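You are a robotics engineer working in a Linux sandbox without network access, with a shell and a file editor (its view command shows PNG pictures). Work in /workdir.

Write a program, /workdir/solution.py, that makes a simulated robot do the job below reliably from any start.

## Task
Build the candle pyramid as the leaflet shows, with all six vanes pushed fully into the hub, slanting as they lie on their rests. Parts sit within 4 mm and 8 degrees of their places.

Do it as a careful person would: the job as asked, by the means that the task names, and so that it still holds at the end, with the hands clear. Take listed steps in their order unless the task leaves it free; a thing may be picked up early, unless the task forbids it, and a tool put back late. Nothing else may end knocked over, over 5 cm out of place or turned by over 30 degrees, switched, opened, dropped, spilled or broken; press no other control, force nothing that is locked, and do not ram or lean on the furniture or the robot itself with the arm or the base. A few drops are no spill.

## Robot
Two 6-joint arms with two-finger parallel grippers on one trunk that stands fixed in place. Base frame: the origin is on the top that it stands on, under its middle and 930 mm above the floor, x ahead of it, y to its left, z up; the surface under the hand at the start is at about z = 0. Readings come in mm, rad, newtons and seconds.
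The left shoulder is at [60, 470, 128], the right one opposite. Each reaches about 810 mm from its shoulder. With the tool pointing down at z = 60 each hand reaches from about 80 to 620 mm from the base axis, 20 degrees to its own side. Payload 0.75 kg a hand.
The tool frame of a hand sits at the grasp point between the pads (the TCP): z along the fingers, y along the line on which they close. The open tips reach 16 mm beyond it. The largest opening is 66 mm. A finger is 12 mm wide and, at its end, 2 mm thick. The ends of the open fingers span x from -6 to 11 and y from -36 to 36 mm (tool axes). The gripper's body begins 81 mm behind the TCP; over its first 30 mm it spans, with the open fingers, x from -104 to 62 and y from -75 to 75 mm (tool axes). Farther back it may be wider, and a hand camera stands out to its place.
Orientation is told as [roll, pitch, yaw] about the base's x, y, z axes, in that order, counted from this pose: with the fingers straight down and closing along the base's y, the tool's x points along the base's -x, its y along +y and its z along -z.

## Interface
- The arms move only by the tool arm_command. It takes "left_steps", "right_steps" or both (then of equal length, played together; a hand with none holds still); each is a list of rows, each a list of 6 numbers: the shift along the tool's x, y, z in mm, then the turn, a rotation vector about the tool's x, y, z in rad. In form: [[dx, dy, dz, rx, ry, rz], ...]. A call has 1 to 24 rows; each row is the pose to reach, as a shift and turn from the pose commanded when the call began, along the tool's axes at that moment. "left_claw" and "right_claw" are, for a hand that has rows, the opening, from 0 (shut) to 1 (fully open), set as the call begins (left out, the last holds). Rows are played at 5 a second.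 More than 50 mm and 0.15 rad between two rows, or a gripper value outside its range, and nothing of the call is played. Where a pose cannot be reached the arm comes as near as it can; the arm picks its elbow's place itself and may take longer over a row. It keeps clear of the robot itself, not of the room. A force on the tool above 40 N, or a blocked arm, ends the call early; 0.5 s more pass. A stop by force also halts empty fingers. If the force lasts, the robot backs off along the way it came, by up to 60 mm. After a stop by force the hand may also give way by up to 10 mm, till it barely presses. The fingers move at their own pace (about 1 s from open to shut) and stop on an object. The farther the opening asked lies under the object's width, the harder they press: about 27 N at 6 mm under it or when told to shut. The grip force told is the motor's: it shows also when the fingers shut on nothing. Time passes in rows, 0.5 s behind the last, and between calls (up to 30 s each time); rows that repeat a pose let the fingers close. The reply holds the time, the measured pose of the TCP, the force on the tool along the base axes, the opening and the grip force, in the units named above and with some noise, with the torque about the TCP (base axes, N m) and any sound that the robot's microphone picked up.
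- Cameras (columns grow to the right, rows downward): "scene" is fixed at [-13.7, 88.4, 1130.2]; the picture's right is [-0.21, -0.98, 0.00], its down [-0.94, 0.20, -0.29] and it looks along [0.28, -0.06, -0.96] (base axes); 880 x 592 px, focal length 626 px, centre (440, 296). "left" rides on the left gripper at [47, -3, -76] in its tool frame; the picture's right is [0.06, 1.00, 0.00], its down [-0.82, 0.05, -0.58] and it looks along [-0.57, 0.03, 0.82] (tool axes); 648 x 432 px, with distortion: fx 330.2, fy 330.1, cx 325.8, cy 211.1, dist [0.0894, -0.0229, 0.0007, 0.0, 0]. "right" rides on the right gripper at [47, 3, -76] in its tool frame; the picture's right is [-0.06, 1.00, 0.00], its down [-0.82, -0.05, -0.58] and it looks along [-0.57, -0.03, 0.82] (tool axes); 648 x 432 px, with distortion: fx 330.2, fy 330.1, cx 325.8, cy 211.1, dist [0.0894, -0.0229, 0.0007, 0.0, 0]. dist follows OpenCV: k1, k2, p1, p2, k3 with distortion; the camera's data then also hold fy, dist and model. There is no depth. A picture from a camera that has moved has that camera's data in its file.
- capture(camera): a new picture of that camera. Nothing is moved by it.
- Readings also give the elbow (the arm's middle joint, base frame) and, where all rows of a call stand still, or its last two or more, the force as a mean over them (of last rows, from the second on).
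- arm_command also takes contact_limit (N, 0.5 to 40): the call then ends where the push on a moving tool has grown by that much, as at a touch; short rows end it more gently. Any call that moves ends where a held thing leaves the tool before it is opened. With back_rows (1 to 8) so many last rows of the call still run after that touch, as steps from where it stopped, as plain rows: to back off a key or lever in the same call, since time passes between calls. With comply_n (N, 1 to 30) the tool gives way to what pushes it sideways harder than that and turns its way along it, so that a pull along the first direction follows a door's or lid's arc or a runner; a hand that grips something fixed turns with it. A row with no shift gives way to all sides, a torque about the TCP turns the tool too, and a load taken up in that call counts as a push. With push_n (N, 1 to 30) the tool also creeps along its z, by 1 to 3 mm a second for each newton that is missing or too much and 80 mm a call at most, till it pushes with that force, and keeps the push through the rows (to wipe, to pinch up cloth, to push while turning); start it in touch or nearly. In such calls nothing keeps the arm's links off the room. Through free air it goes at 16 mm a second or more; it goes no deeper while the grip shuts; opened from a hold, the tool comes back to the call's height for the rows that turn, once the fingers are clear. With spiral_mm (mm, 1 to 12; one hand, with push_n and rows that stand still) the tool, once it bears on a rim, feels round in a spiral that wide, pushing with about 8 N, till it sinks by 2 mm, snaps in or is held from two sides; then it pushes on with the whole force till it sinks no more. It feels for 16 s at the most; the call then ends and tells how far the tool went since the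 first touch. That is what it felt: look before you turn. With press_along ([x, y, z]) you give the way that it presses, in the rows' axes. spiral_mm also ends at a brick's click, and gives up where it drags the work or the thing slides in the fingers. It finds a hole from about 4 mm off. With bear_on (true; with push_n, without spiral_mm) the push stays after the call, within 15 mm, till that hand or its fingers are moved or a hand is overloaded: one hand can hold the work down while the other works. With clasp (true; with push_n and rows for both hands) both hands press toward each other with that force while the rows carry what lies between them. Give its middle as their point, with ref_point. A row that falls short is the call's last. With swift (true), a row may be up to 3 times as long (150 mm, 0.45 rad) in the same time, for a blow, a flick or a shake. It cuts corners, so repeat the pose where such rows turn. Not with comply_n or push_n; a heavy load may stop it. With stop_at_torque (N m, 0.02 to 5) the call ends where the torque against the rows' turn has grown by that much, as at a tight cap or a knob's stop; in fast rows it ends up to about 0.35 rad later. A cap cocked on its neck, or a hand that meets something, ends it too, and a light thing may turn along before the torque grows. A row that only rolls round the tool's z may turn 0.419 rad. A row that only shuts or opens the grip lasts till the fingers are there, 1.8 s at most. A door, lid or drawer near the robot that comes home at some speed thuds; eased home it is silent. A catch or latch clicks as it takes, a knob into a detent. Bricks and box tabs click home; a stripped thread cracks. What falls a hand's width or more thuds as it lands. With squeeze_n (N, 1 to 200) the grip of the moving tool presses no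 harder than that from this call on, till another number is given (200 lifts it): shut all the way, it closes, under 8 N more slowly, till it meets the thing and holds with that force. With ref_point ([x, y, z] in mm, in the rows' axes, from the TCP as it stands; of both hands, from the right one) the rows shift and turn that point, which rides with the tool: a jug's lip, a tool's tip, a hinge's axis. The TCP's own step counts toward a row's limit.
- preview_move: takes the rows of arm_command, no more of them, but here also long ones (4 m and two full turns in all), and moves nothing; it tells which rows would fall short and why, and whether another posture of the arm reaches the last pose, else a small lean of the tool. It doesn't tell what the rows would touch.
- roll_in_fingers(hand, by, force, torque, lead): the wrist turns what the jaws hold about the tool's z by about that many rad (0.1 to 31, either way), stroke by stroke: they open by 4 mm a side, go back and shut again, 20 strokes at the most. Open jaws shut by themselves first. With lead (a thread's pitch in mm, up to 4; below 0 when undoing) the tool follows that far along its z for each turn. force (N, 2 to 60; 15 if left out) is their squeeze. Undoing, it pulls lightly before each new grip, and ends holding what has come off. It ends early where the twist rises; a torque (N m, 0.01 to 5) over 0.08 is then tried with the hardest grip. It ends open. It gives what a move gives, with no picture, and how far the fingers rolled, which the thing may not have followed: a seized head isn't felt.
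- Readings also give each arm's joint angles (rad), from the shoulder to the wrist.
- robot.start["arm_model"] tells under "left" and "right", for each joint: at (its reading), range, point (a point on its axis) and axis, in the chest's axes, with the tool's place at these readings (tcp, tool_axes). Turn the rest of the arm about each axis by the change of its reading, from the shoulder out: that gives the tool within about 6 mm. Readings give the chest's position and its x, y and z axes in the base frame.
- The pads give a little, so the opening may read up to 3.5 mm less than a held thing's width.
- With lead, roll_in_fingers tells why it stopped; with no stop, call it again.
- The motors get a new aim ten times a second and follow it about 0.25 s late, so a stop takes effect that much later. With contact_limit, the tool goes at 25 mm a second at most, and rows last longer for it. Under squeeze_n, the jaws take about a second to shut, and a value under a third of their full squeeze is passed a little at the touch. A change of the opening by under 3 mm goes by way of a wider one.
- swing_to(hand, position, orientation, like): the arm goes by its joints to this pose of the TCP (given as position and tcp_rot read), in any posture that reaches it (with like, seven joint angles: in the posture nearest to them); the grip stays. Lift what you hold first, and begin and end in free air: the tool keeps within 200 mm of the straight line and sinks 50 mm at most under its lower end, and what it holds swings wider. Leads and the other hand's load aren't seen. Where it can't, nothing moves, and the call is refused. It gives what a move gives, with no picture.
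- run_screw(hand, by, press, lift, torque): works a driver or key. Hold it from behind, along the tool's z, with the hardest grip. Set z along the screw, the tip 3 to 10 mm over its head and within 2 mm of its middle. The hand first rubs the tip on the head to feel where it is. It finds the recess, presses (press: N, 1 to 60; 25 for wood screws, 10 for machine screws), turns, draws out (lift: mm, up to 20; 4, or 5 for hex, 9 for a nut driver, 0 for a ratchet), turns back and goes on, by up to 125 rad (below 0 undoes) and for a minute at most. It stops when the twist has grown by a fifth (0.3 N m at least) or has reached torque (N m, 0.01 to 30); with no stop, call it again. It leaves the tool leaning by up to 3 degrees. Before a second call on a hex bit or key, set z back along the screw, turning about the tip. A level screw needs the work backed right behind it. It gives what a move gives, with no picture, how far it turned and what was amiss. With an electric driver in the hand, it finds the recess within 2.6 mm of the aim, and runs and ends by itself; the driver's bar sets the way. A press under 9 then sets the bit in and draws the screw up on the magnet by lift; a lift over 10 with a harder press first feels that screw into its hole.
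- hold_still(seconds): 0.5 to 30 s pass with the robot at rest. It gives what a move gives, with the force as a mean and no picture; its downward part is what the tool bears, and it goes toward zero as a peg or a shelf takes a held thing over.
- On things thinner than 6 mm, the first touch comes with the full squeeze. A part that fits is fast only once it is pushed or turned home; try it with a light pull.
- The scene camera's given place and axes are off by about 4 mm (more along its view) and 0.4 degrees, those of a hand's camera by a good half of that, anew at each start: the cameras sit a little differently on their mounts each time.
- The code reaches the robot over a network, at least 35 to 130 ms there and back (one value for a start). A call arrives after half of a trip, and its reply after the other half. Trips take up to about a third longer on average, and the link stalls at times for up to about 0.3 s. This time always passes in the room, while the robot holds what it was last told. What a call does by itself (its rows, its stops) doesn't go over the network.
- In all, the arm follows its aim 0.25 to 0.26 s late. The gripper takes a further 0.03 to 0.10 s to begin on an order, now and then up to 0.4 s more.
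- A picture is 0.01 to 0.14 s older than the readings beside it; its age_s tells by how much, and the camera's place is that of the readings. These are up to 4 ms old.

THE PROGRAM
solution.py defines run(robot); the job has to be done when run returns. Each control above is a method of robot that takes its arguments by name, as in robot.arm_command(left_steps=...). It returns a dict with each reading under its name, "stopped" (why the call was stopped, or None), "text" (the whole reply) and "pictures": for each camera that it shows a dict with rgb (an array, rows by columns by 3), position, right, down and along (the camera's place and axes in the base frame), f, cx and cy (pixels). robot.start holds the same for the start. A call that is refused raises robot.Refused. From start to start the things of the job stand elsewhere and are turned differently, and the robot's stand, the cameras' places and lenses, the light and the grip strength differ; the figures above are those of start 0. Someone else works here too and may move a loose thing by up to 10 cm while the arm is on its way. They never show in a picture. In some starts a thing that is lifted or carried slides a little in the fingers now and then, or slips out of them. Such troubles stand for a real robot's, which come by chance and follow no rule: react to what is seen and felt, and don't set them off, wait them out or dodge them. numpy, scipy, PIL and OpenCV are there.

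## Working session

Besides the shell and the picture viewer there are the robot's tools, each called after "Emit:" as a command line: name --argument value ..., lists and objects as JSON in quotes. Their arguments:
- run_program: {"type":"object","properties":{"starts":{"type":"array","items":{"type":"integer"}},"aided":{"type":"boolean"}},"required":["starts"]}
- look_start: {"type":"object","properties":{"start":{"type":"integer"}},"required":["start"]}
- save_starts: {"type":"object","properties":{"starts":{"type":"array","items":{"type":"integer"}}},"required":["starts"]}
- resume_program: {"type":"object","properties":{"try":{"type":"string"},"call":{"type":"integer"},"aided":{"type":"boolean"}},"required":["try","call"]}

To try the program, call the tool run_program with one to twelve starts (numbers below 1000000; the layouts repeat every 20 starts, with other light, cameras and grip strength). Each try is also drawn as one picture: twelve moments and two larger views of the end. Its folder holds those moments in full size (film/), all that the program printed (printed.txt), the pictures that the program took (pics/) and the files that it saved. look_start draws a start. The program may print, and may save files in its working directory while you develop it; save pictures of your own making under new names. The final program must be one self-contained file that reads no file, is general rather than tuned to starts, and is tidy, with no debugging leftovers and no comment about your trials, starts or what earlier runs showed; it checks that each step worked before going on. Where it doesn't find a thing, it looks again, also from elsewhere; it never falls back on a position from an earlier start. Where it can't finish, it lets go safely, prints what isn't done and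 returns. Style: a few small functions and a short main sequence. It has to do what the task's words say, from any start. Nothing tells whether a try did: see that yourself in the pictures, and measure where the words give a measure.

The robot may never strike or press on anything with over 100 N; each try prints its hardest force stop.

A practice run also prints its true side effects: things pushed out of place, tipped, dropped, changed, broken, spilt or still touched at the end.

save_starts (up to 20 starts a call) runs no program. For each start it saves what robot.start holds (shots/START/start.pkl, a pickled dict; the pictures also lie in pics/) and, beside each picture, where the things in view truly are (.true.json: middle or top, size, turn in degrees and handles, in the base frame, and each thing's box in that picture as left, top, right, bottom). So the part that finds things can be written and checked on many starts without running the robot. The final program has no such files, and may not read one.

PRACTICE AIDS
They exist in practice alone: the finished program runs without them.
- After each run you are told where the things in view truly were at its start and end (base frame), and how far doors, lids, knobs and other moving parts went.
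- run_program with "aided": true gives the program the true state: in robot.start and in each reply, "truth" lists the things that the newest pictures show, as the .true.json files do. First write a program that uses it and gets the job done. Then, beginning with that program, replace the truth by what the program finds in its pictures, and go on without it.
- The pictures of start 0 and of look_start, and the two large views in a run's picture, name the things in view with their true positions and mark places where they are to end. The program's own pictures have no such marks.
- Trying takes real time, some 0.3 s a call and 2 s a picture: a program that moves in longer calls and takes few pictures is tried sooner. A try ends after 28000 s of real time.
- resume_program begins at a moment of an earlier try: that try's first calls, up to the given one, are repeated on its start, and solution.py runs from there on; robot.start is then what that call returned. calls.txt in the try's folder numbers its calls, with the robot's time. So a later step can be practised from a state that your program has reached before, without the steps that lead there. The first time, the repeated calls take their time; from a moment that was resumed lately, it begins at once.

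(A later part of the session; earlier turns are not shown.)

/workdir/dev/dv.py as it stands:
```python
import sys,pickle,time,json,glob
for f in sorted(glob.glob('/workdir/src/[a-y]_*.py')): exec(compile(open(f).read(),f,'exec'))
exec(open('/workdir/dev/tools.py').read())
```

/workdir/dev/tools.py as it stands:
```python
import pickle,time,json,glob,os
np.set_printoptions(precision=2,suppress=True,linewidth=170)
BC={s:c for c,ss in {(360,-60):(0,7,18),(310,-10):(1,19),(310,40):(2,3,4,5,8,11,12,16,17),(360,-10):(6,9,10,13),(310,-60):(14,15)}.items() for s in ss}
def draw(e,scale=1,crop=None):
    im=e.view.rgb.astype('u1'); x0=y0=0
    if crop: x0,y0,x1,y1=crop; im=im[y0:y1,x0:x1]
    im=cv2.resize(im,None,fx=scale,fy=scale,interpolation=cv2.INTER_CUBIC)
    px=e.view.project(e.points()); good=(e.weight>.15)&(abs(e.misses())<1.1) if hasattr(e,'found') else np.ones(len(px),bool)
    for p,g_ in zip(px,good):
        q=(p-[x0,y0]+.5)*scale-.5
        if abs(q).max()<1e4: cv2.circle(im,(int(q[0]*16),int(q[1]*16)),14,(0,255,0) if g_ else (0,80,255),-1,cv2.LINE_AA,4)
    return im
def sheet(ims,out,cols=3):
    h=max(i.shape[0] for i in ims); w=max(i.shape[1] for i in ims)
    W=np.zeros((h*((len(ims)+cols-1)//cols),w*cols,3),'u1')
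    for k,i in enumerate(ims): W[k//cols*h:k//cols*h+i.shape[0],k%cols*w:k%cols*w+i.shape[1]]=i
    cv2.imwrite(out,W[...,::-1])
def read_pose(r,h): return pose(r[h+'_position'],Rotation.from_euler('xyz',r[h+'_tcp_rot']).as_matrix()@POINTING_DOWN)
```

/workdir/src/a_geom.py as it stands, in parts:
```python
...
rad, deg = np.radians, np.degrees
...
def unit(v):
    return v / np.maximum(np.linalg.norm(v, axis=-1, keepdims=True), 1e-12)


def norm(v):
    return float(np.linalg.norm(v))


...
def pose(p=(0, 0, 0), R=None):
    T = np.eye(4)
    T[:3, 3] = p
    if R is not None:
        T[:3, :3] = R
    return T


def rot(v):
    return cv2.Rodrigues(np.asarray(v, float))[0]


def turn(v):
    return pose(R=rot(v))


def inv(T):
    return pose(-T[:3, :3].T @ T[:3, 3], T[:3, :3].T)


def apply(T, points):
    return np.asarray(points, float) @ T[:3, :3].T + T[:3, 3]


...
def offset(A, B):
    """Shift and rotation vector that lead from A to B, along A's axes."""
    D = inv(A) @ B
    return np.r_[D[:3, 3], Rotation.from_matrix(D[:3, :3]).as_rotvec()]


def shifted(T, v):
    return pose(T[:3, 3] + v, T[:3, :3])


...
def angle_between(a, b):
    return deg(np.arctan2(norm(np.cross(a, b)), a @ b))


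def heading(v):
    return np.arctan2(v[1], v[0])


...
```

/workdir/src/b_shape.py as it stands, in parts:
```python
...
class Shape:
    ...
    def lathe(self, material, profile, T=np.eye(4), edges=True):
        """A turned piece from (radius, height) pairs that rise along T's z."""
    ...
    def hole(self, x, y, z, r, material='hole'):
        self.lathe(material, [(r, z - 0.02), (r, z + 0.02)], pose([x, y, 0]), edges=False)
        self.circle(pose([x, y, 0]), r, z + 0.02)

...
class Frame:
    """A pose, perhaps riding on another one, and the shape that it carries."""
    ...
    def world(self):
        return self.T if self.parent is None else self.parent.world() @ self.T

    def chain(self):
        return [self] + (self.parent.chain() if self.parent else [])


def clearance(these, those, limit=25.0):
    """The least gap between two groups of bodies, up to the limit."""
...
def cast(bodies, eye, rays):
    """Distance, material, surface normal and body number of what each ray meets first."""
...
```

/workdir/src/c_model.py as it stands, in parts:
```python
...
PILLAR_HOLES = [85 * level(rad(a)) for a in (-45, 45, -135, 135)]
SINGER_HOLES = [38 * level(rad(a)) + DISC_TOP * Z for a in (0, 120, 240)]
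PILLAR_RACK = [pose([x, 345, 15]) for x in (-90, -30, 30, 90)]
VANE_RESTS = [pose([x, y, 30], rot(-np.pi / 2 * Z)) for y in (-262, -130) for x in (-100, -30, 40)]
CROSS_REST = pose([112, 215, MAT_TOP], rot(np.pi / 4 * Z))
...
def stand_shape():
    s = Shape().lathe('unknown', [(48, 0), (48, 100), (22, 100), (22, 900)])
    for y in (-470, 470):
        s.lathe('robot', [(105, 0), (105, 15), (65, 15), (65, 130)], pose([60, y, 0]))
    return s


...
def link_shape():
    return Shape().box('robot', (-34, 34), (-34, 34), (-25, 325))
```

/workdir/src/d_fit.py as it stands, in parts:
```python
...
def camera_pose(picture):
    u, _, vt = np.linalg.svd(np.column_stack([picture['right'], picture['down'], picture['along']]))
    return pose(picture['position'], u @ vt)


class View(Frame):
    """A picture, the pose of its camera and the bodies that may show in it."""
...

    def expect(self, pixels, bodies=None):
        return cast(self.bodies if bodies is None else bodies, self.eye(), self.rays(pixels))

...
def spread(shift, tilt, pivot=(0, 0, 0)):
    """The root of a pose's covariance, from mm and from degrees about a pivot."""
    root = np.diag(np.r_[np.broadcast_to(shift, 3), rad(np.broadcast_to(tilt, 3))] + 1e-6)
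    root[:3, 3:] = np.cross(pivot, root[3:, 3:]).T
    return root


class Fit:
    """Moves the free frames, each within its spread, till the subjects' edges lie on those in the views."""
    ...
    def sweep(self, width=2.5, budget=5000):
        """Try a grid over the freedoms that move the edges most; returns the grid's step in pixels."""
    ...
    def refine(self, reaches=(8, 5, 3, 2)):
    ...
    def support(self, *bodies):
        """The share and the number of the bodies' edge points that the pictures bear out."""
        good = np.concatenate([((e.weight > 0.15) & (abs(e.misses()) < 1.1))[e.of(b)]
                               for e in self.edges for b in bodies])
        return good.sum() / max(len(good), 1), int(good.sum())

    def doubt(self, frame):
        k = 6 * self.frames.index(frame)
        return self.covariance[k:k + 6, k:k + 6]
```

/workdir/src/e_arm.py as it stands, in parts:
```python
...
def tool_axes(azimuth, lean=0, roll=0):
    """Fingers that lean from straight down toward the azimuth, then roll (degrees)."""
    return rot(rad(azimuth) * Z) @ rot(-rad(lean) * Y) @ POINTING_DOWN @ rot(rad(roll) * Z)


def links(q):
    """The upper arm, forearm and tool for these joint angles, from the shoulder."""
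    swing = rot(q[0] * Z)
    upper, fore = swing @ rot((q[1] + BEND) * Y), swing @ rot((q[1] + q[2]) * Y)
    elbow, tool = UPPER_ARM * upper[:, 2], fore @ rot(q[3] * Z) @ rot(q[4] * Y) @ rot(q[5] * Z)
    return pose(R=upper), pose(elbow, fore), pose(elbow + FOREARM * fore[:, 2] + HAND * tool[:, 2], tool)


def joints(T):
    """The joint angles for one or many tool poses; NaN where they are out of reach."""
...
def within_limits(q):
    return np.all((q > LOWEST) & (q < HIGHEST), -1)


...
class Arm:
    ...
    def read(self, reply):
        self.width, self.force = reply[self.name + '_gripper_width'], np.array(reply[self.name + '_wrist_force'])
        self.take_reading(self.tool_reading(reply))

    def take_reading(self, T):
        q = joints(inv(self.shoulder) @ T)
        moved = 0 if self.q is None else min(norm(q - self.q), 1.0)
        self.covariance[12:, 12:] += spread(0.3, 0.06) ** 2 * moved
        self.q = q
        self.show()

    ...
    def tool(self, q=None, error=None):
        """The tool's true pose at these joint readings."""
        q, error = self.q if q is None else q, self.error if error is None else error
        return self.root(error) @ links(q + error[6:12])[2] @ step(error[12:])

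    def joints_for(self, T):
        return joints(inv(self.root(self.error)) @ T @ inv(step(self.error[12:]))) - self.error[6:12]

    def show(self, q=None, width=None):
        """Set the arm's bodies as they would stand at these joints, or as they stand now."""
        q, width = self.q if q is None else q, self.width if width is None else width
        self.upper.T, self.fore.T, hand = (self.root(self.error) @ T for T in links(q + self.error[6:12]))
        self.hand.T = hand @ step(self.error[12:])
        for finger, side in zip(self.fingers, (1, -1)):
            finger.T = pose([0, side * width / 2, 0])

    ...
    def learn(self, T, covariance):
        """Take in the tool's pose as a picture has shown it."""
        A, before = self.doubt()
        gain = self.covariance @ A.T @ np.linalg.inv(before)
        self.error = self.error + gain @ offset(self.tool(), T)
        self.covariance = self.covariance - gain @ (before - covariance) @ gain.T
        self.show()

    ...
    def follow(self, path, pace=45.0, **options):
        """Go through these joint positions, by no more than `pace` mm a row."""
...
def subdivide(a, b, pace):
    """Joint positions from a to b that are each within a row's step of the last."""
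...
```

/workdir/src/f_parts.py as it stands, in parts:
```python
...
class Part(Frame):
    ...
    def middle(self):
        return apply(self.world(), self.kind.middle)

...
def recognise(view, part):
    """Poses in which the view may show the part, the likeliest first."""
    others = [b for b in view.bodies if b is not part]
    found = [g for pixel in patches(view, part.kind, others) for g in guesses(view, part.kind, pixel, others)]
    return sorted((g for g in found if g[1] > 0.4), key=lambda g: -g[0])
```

View /tmp/a.png

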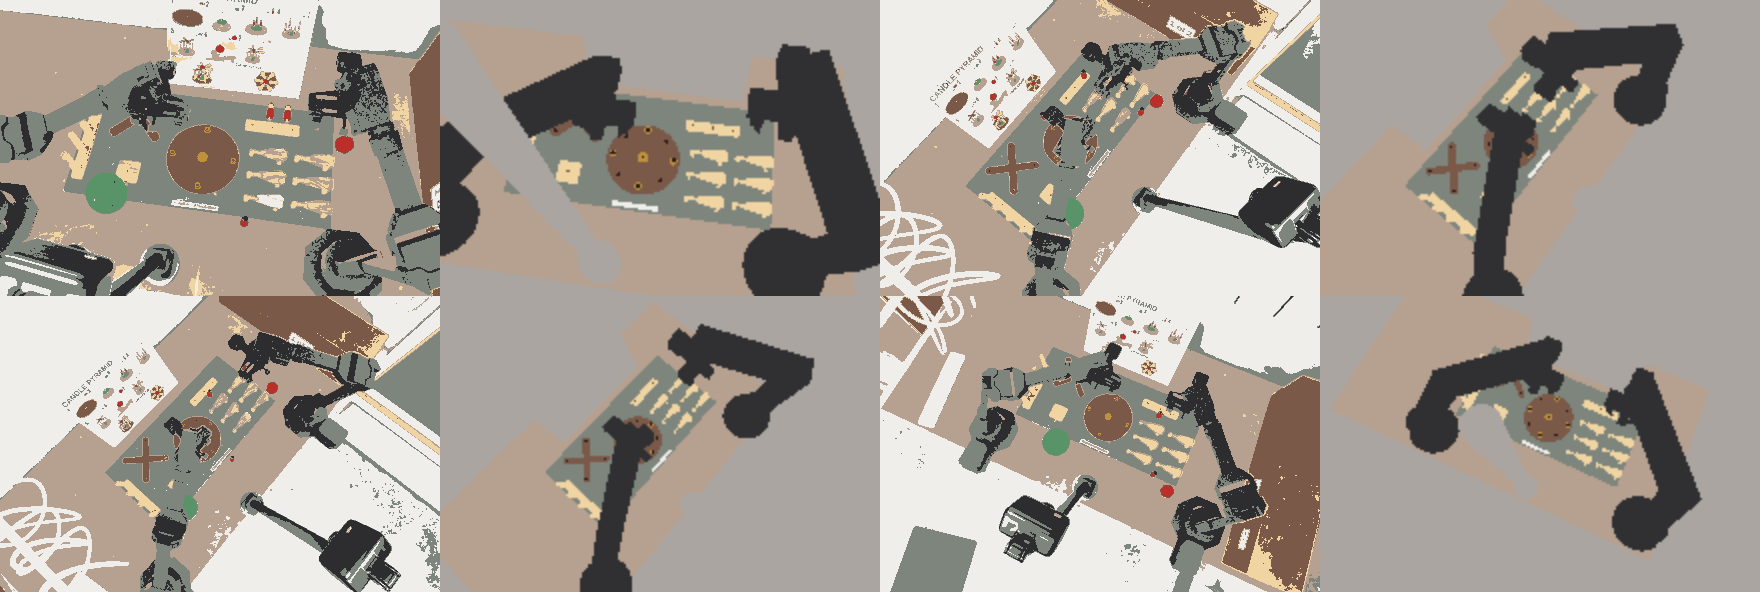

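```bash
cd /workdir && python3 - <<'EOF'
s=open('src/c_model.py').read()
s=s.replace("""[(48, 0), (48, 100), (22, 100), (22, 900)])""","""[(48, 0), (48, 100)])
    s.lathe('unknown', [(24, 100), (24, 500)], turn(-0.2 * Y))""")
s=s.replace("(-34, 34), (-34, 34), (-25, 325)","(-28, 28), (-32, 32), (-25, 325)")
open('src/c_model.py','w').write(s)
EOF
cat > src/g_bench.py <<'EOF'


# ---------------------------------------------------------------- the bench: what stands where, and looking at it

class Failed(Exception):
    """A step did not work; the message says what was seen or felt."""


class Bench:
    def __init__(self, robot):
        self.robot = robot
        self.stand = Frame(pose([-330, 0, 0]), stand_shape())
        self.room, self.mat, self.racks, self.base = (
            Frame(pose(), shape()) for shape in (room_shape, mat_shape, racks_shape, base_shape))
        self.turntable, self.hub, self.cross = Part(TURNTABLE), Part(HUB), Part(CROSS, CROSS_REST)
        self.singers = [Part(SINGER) for _ in SINGER_HOLES]
        self.pillars = [Part(PILLAR, T) for T in PILLAR_RACK]
        self.vanes = [Part(VANE, T) for T in VANE_RESTS]
        self.parts = [self.turntable, self.hub, *self.singers, *self.pillars, self.cross, *self.vanes]
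        self.left, self.right = self.arms = [Arm(robot, name, self.stand) for name in ('left', 'right')]
        self.scene_error = pose()

    def other(self, arm):
        return self.right if arm is self.left else self.left

    def things(self):
        return [self.room, self.stand, self.mat, self.racks, self.base] + [p for p in self.parts if p.found]

    def bodies(self):
        return self.things() + self.left.bodies + self.right.bodies

    def obstacles(self, arm):
        return [b for b in self.things() if arm.hand not in b.chain()] + self.other(arm).bodies

    def landmarks(self):
        return [self.mat, self.racks, self.base]


def scene_view(bench, picture=None):
    picture = picture or bench.robot.capture(camera='scene')['pictures']['scene']
    return View(picture, camera_pose(picture) @ bench.scene_error, bench.stand, bench.bodies())


def hand_view(bench, arm):
    picture = bench.robot.capture(camera=arm.name)['pictures'][arm.name]
    arm.take_reading(camera_pose(picture) @ inv(arm.nominal_camera))
    return View(picture, arm.camera.T, arm.hand, bench.bodies())


def find_mat(bench):
    """Find where the robot stands to the mat, from the scene camera."""
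    view = scene_view(bench)
    marks = bench.landmarks() + [p for p in bench.parts if p.found]
    view.bodies = [bench.room, *marks]
    rough = Fit([view], marks, {bench.stand: spread([60, 60, 0], [0, 0, 1.5])})
    rough.sweep()
    rough.sweep(0.25)
    for arm in bench.arms:
        arm.show()
    view.bodies = bench.bodies()
    fit = Fit([view], marks, {bench.stand: spread([10, 10, 0], [0, 0, 0.7]), view: spread([3, 3, 6], 0.4)}).refine()
    bench.scene_error = bench.scene_error @ inv(fit.prior[1]) @ view.T
    for arm in bench.arms:
        arm.show()
    if fit.support(*marks)[0] < 0.5:
        raise Failed('the mat was not found')


def calibrate_camera(arm, pictures):
    """Find how the hand's camera sits on its mount from the open fingers in its pictures."""
    fingers = [Frame(f.T, f.shape) for f in arm.fingers]
    arm.camera.T = arm.nominal_camera
    fit = Fit([View(p, pose(), arm.camera, fingers) for p in pictures], fingers,
              {arm.camera: spread([1.5, 1.5, 2.5], 0.2)})
    fit.sweep()
    fit.refine()


def look(bench, arms, doubts=None, earlier=()):
    """Take a picture with each of these hands, and fit the hands and the doubted parts to them."""
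    views, doubts = [hand_view(bench, arm) for arm in arms], doubts or {}
    roots = {arm.hand: np.linalg.cholesky(arm.doubt()[1]) for arm in arms}
    fit = Fit(views + list(earlier), bench.landmarks() + list(doubts), {**roots, **doubts})
    for arm, view in zip(arms, views):
        marks = bench.landmarks() + [p for p in bench.parts if p.sure and p not in doubts and p is not arm.held]
        rough = Fit([view], marks, {arm.hand: 1.5 * roots[arm.hand]})
        if rough.sweep() > 3:
            rough.sweep(0.5)
        rough.refine((6, 3))
    for part, root in doubts.items():
        rough = Fit(fit.views, [part], {part: root})
        if rough.sweep() > 3:
            rough.sweep(0.5)
        rough.refine((6, 3))
    fit.refine((3, 2))
    seen = [(arm, arm.hand.T, fit.doubt(arm.hand)) for arm in arms]
    for view in views:
        view.freeze([b for arm in bench.arms for b in arm.bodies])
    for arm, T, covariance in seen:
        arm.learn(T, covariance)
    return fit


def borne_out(fit, part):
    share, count = fit.support(part)
    return share > 0.5 and count > 12


def identify(bench, views, part):
    """Fit the part to the patch of its colour in the last view; True if the pictures bear that out."""
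    for view in views:
        view.bodies = [b for b in view.bodies if b is not part] + [part]
    tried, results = [], []
    for score, _, T in recognise(views[-1], part):
        if len(tried) < 5 and all(differ(part.kind, T, other) for other in tried):
            tried.append(T)
            part.T = T
            fit = Fit(views, [part], {part: part.spread(4, 9)})
            fit.sweep(budget=3000)
            fit.sweep(0.5, 1000)
            share, count = fit.refine((6, 3, 2)).support(part)
            results.append((share * share * count * score * borne_out(fit, part), part.T))
    best, part.T = max(results + [(0, part.T)], key=lambda r: r[0])
    part.found = part.sure = best > 0
    return part.sure


def differ(kind, A, B):
    turned = angle_between(A[:3, 2], B[:3, 2]) if kind.round else deg(norm(offset(A, B)[3:]))
    return turned > 15 or norm(apply(A, kind.middle) - apply(B, kind.middle)) > kind.radius / 2


def spot_lost(bench, view):
    """Give a rough place to each lost part that shows in the view."""
    for part in bench.parts:
        found = [] if part.found else recognise(view, part)
        if found:
            part.T, part.found, part.sure = found[0][2], True, False
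            view.bodies.append(part)
EOF
cat > src/h_plan.py <<'EOF'


# ---------------------------------------------------------------- planning moves

def strain(q):
    """A cost for joints near their limits, a stretched elbow or a straight wrist; infinite out of reach."""
    near = np.clip(1 - np.minimum(q - LOWEST, HIGHEST - q) / [0.3, 0.3, 0.8, 0.3, 0.5, 0.3], 0, 1)
    return np.where(within_limits(q), np.sum(near ** 2 * [2, 2, 3, 2, 2, 2], -1) + 0.1 * q[..., 3] ** 2, np.inf)


def travel(a, b):
    return np.max(abs(a - b) * [2, 2, 2, 1, 1, 1], -1)


def cheapest(costs, extra, tries=400):
    """The index with the least cost plus extra(index), and that sum; `extra` is slow and never negative."""
    best, least = None, np.inf
    for k in np.argsort(costs)[:tries]:
        if not costs[k] < least - 0.05:
            break
        total = costs[k] + extra(k)
        if total < least:
            best, least = k, total
    return best, least


def gap_at(bench, arm, q, limit=25.0):
    """How near the arm and its load come to anything at these joints."""
    arm.show(q)
    obstacles = bench.obstacles(arm)
    gap = clearance(arm.bodies[:4] + [b for b in [arm.held] if b], obstacles, limit)
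    arm.show()
    return gap


def crowding(bench, arm, poses, width, extra=()):
    """A cost for how near the hand comes to things at these tool poses; infinite if it cannot be there."""
    fingers, body = 6.0, 25.0
    obstacles = [b for b in bench.obstacles(arm) if b is not bench.mat and b is not bench.room] + list(extra)
    for q in arm.joints_for(np.array(poses)):
        if not within_limits(q):
            body = 0
            break
        arm.show(q, width)
        fingers = clearance(arm.fingers, obstacles, fingers)
        body = clearance(arm.bodies[2:4], obstacles + [bench.mat, bench.room], body)
        if fingers < 1 or body < 6 or clearance(arm.fingers, [bench.mat, bench.room], 1) < 0.7:
            body = 0
            break
    arm.show()
    return np.inf if body < 6 else 3 * (1 - fingers / 6) ** 2 + 2 * (1 - body / 25) ** 2


def backed(T, distance):
    return T @ pose(-distance * Z)


def raised(arm, q, height):
    """The joints for the same tool axes higher up, drawn in toward the shoulder if need be."""
    T = shifted(links(q)[2], height * Z)
    wrist = T[:3, 3] - HAND * T[:3, 2]
    room = np.sqrt(max(max(585, norm(links(q)[2][:3, 3] - HAND * T[:3, 2])) ** 2 - wrist[2] ** 2, 1))
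    return joints(shifted(T, wrist * [1, 1, 0] * min(room / norm(wrist[:2]) - 1, 0)))


def route(bench, arm, goal):
    """Joint positions that lead to the goal joints clear of everything, or None."""
    start = arm.q
    ends = [min(gap_at(bench, arm, q, 18) - 3, 15) for q in (start, goal)]
    heights = [arm.tool(q)[2, 3] for q in (start, goal)]
    for top in [0] + list(np.arange(min(heights) + 40, 480, 45)):
        corners = [start] + [raised(arm, q, top - h) for q, h in zip((start, goal), heights) if top > h] + [goal]
        if not within_limits(np.array(corners[1:])).all():
            continue
        path = [start] + [q for a, b in zip(corners, corners[1:]) for q in subdivide(a, b, 32.0)]
        need = [min(15, ends[0] + 4 * k, ends[1] + 4 * (len(path) - 1 - k)) for k in range(len(path))]
        if all(gap_at(bench, arm, path[k], need[k] + 1) > need[k]
               for k in sorted(range(1, len(path) - 1), key=lambda k: k * 0.618034 % 1)):
            return path[1:]
    return None


def go(bench, arm, T):
    """Take the tool to a pose by a clear way."""
    goal = arm.joints_for(T)
    path = route(bench, arm, goal) if within_limits(goal) else None
    if path is None:
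        raise Failed(f'no clear way for the {arm.name} arm')
    if not arm.follow(path, 48.0):
        raise Failed(f'the {arm.name} arm was stopped on its way')


def park(bench, arm):
    side = np.sign(arm.shoulder[1, 3])
    go(bench, arm, bench.stand.T @ pose([190, 470 * side, 330], tool_axes(0, 20)))


def viewpoint(bench, arm, points, distance, dip, azimuth=None, across=None, avoid=()):
    """A tool pose from which the hand's camera sees the points, as near as may be to the wished direction."""
    target = np.mean(points, 0)
    options = np.array(list(itertools.product(range(-180, 180, 15), range(10, 90, 10), (1, 1.25, 1.55, 1.9))), float)
    options[:, 2] *= distance
    poses = []
    for turned, down, far in options:
        R = tool_axes(turned, 55 - down)
        poses.append(pose(target - R @ apply(arm.camera.T, far * Z), R))
    q = arm.joints_for(np.array(poses))
    costs = strain(q) + ((options[:, 1] - dip) / 25) ** 2 + 2.5 * (options[:, 2] / distance - 1) + 0.2 * travel(q, arm.q)
    if azimuth is not None:
        costs += 2 - 2 * np.cos(rad(options[:, 0]) - azimuth)
    if across is not None:
        costs += 1.5 * np.cos(rad(options[:, 0]) - across) ** 2

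    def hindrance(k):
        arm.show(q[k])
        obstacles = bench.obstacles(arm) + list(avoid)
        eye, gap = apply(arm.hand.T, arm.camera.T[:3, 3]), clearance(arm.bodies[:4], obstacles, 45)
        arm.show()
        hidden = cast(obstacles, eye, unit(points - eye))[0] < np.linalg.norm(points - eye, axis=1) - 12
        return np.inf if gap < 22 else (1 - gap / 45) + 6 * hidden.mean()

    best, _ = cheapest(np.nan_to_num(costs, nan=np.inf), hindrance)
    if best is None:
        raise Failed(f'no place from which the {arm.name} hand can look')
    return poses[best]


def ghost(arm, T, width):
    """Copies of the arm's bodies as they would stand at a tool pose."""
    arm.show(arm.joints_for(T), width)
    bodies = [Frame(b.world(), b.shape) for b in arm.bodies]
    arm.show()
    return bodies


class Place:
    """Where a part is to go: its poses there (any will do) and the way in, in the part's axes."""

    def __init__(self, poses, depth, way=-Z, tip=(0, 0, 0), costs=0.0, watch=()):
        self.poses, self.depth, self.way, self.tip = np.array(poses), depth, np.array(way), np.array(tip, float)
        self.costs, self.watch = costs, list(watch)

    def before(self, T, distance):
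        """The part's pose when its tip is this far in front of the hole."""
        return T @ pose(-self.way * (self.depth + distance))


def turned_about(T, count):
    return [T @ turn(2 * np.pi * k / count * Z) for k in range(count)]


def choose_place(bench, arm, part, grip, place, start, known):
    """The cheapest of a place's poses for a part held with this grip (the tool's pose on the part)."""
    def crowded(k):
        T = place.poses[k] @ grip
        key = (T.round(1) + 0.0).tobytes()
        if key not in known:
            high = place.before(place.poses[k], 35) @ grip
            known[key] = crowding(bench, arm, [T, high, backed(T, 45)], part.kind.width + 12)
        return known[key]

    q = arm.joints_for(place.poses @ grip)
    return cheapest(np.nan_to_num(strain(q) + place.costs + 0.15 * travel(q, start), nan=np.inf), crowded, 24)


def choose_grasp(bench, arm, part, place):
    """The cheapest grasp with which the arm can both take the part and put it in its place."""
    grasps, known = part.kind.grasps, {}
    q = arm.joints_for(part.T @ grasps)
    at_place = (strain(arm.joints_for(place.poses @ grasps[:, None])) + place.costs).min(1)
    costs = strain(q) + part.kind.grasp_costs + at_place + np.where((part.T @ grasps)[:, 2, 2] > -0.35, np.inf, 0)

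    def rest(k):
        T = part.T @ grasps[k]
        cost = crowding(bench, arm, [T, backed(T, 25), backed(T, 55), shifted(T, 35 * Z)], part.kind.width + 14)
        if cost < np.inf:
            part.found = False
            cost += choose_place(bench, arm, part, grasps[k], place, q[k], known)[1] - at_place[k]
            part.found = True
        return cost

    best, cost = cheapest(costs, rest)
    return (None if best is None else grasps[best]), cost
EOF
python3 - <<'EOF'
s=open('/workdir/src/d_fit.py').read()
s=s.replace("""    def expect(self""","""    def freeze(self, moving):
        \"\"\"Keep the camera and the moving bodies where they stand now.\"\"\"
        self.T, self.parent = self.world(), None
        self.bodies = [Frame(b.world(), b.shape) if b in moving else b for b in self.bodies]

    def expect(self""")
open('/workdir/src/d_fit.py','w').write(s)
EOF
cat > dev/p1.py <<'EOF'
exec(open('/workdir/dev/dv.py').read())
class Rb: pass
def truth_pose(t,s,kind):
    yaw,tilt=rad(t['yaw']),t['tilt']
    R=rot(yaw*Z)@rot(rad(tilt)*Y)
    return pose(np.array(t['centre'])-np.r_[BC[s],0]-R@(sum(kind.shape.bounds)/2),R)
def mk(s):
    st=pickle.load(open(f'shots/{s}/start.pkl','rb')); rb=Rb(); rb.start=st
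    b=Bench(rb); b.stand.T=pose(-np.r_[BC[s],0])
    tr={}
    for c in ('scene','left','right'):
        for t in json.load(open(f'shots/{s}/pics/000_{c}.true.json'))['things']: tr[t['name'],tuple(t['centre'])]=t
    for name,ps in (('green turntable',[b.turntable]),('vane hub',[b.hub]),('carol singer',b.singers)):
        for p,t in zip(ps,[t for t in tr.values() if t['name']==name]): p.T=truth_pose(t,s,p.kind); p.found=p.sure=True
    for a in b.arms:
        a.q=a.joints_for(b.stand.T@pose([190,470*np.sign(a.shoulder[1,3]),330],tool_axes(0,20))); a.show()
    return b
def desc(T): return 'az%.0f lean%.0f %s'%(deg(heading(T[:3,2])),angle_between(T[:3,2],-Z),'up' if T[2,0]>0 else 'dn')
def test(b,arm,p,place):
    if not p.found: print('  missing',p.kind.name); return
    t=time.time(); g,c=choose_grasp(b,arm,p,place)
    if g is None: print('  FAIL',p.kind.name,p.middle(),angle_between(p.T[:3,2],Z)); p.T=place.poses[0]; return
    T0=p.T; p.found=False
    k,c2=choose_place(b,arm,p,g,place,arm.joints_for(T0@g),{}); p.found=True; p.T=place.poses[k]
    print('  %s %.1f/%.1f pick %s place %s'%(p.kind.name,c,c2,desc(T0@g),desc(p.T@g)),deg(arm.joints_for(p.T@g)).round(),'%.1fs'%(time.time()-t))
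if __name__=='__main__':
  for s in map(int,sys.argv[1:]):
    b=mk(s); print('start',s,BC[s])
    test(b,b.left,b.turntable,Place(turned_about(pose([0,0,24]),24),12))
    for p,h in zip(b.singers,SINGER_HOLES): test(b,b.right,p,Place(turned_about(b.turntable.T@pose(h-9*Z),24),9))
    for p,h in zip(b.pillars,PILLAR_HOLES): test(b,b.left,p,Place(turned_about(pose(h+21*Z),24),11))
    test(b,b.left,b.cross,Place(turned_about(pose(142*Z,rot(np.pi/4*Z)),4),40))
    test(b,b.right,b.hub,Place(turned_about(pose(165*Z),24),16))
    test(b,b.right,b.vanes[0],Place([turn(rad(a)*Z)@pose([8,0,176]) for a in range(-180,180,10)],14,-X))
EOF
export OMP_NUM_THREADS=1; python3 dev/p1.py 0 3 14
```

```text
start 0 (360, -60)
  turntable 0.8/0.3 pick az-171 lean30 dn place az-90 lean35 dn [-54.  33.  60. -23.  60.  43.] 0.8s
  singer 0.3/0.2 pick az73 lean35 dn place az90 lean35 dn [ 46.  14. 109.  42.  37. -74.] 0.4s
  singer 0.4/0.3 pick az124 lean35 dn place az135 lean35 dn [  36.   38.   70.   35.   80. -107.] 0.4s
  singer 0.4/0.3 pick az-89 lean35 dn place az-30 lean35 dn [ 69.  44.  59. -35.  85. 104.] 0.6s
  pillar 2.7/1.7 pick az60 lean45 dn place az-60 lean45 dn [-58.  43.  51.  -2.  41.   3.] 1.1s
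  pillar 0.4/0.3 pick az-90 lean25 dn place az-75 lean25 dn [-49.  35.  66. -13.  58.  31.] 0.4s
  pillar 0.5/0.4 pick az90 lean35 dn place az-30 lean35 dn [-75.  44.  52.  28.  61. -54.] 0.4s
  pillar 0.2/0.2 pick az15 lean25 dn place az-60 lean25 dn [-64.  20.  89.   2.  45.  -5.] 0.4s
  cross 0.7/0.2 pick az45 lean25 dn place az-45 lean25 dn [-64.  29.  65.   9.  63. -22.] 0.2s
  hub 1.1/0.2 pick az-41 lean15 dn place az75 lean15 dn [ 51.  20.  67.   6.  79. -24.] 0.8s
  vane 1.7/0.4 pick az90 lean20 dn place az70 lean20 dn [ 50.  10.  87.   8.  64. -22.] 0.4s
start 3 (310, 40)
  turntable 0.2/0.2 pick az58 lean25 dn place az-0 lean25 dn [-69.  22.  79.  25.  71. -75.] 0.3s
  singer 0.3/0.3 pick az121 lean25 dn place az120 lean25 dn [ 52.  37.  68.  25.  67. -76.] 0.5s
  FAIL singer [  75.58 -173.99   22.  ] 90.0
  singer 0.4/0.3 pick az-6 lean25 dn place az15 lean25 dn [ 75.  32.  76. -25.  61.  70.] 0.6s
  pillar 1.1/0.3 pick az-165 lean25 dn place az-75 lean25 dn [-55.  30.  66. -10.  60.  23.] 0.8s
  pillar 0.5/0.5 pick az90 lean25 dn place az-75 lean25 dn [-45.  14.  99. -17.  46.  40.] 0.5s
  pillar 0.3/0.2 pick az75 lean25 dn place az-15 lean25 dn [-77.  27.  78.  24.  64. -71.] 0.3s
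  pillar 0.3/0.2 pick az60 lean25 dn place az-45 lean25 dn [-67.   2. 115.  14.  40. -31.] 0.5s
  cross 0.5/0.2 pick az-135 lean35 dn place az-135 lean35 dn [-42.  26.  73. -35.  84.  97.] 0.1s
  hub 1.3/0.3 pick az-75 lean25 dn place az45 lean25 dn [ 67.  27.  60. -10.  70.  24.] 0.8s
  vane 1.7/0.5 pick az90 lean20 dn place az40 lean20 dn [ 69.  24.  67. -10.  72.  31.] 0.4s
start 14 (310, -60)
  turntable 0.8/0.4 pick az-11 lean7 up place az-45 lean25 dn [-68.  32.  63.  11.  62. -26.] 0.4s
  singer 1.6/0.6 pick az90 lean35 up place az135 lean55 dn [  34.   36.   84.   54.   82. -121.] 0.2s
  singer 0.4/0.3 pick az-50 lean35 dn place az-30 lean35 dn [ 74.  40.  65. -34.  85. 110.] 0.5s
  singer 1.4/0.5 pick az-90 lean35 up place az120 lean55 dn [  39.   21.  110.   67.   62. -123.] 0.1s
  pillar 2.0/1.3 pick az-165 lean35 dn place az-75 lean35 dn [-60.  45.  43. -10.  58.  18.] 1.1s
  pillar 0.4/0.4 pick az45 lean25 dn place az-75 lean25 dn [-53.  28.  77. -11.  52.  27.] 0.6s
  pillar 0.3/0.3 pick az90 lean35 dn place az-30 lean35 dn [-80.  41.  57.  30.  61. -61.] 0.3s
  pillar 0.2/0.2 pick az0 lean25 dn place az-75 lean25 dn [-67.  17.  95.  -5.  44.  11.] 0.4s
  cross 0.7/0.2 pick az45 lean25 dn place az-45 lean25 dn [-70.  24.  72.  12.  61. -28.] 0.2s
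  hub 1.2/0.3 pick az-34 lean15 dn place az90 lean15 dn [ 55.  15.  75.   9.  78. -36.] 1.0s
  vane 2.3/0.4 pick az90 lean20 dn place az70 lean20 dn [ 56.   5.  94.   6.  62. -16.] 0.4s
```

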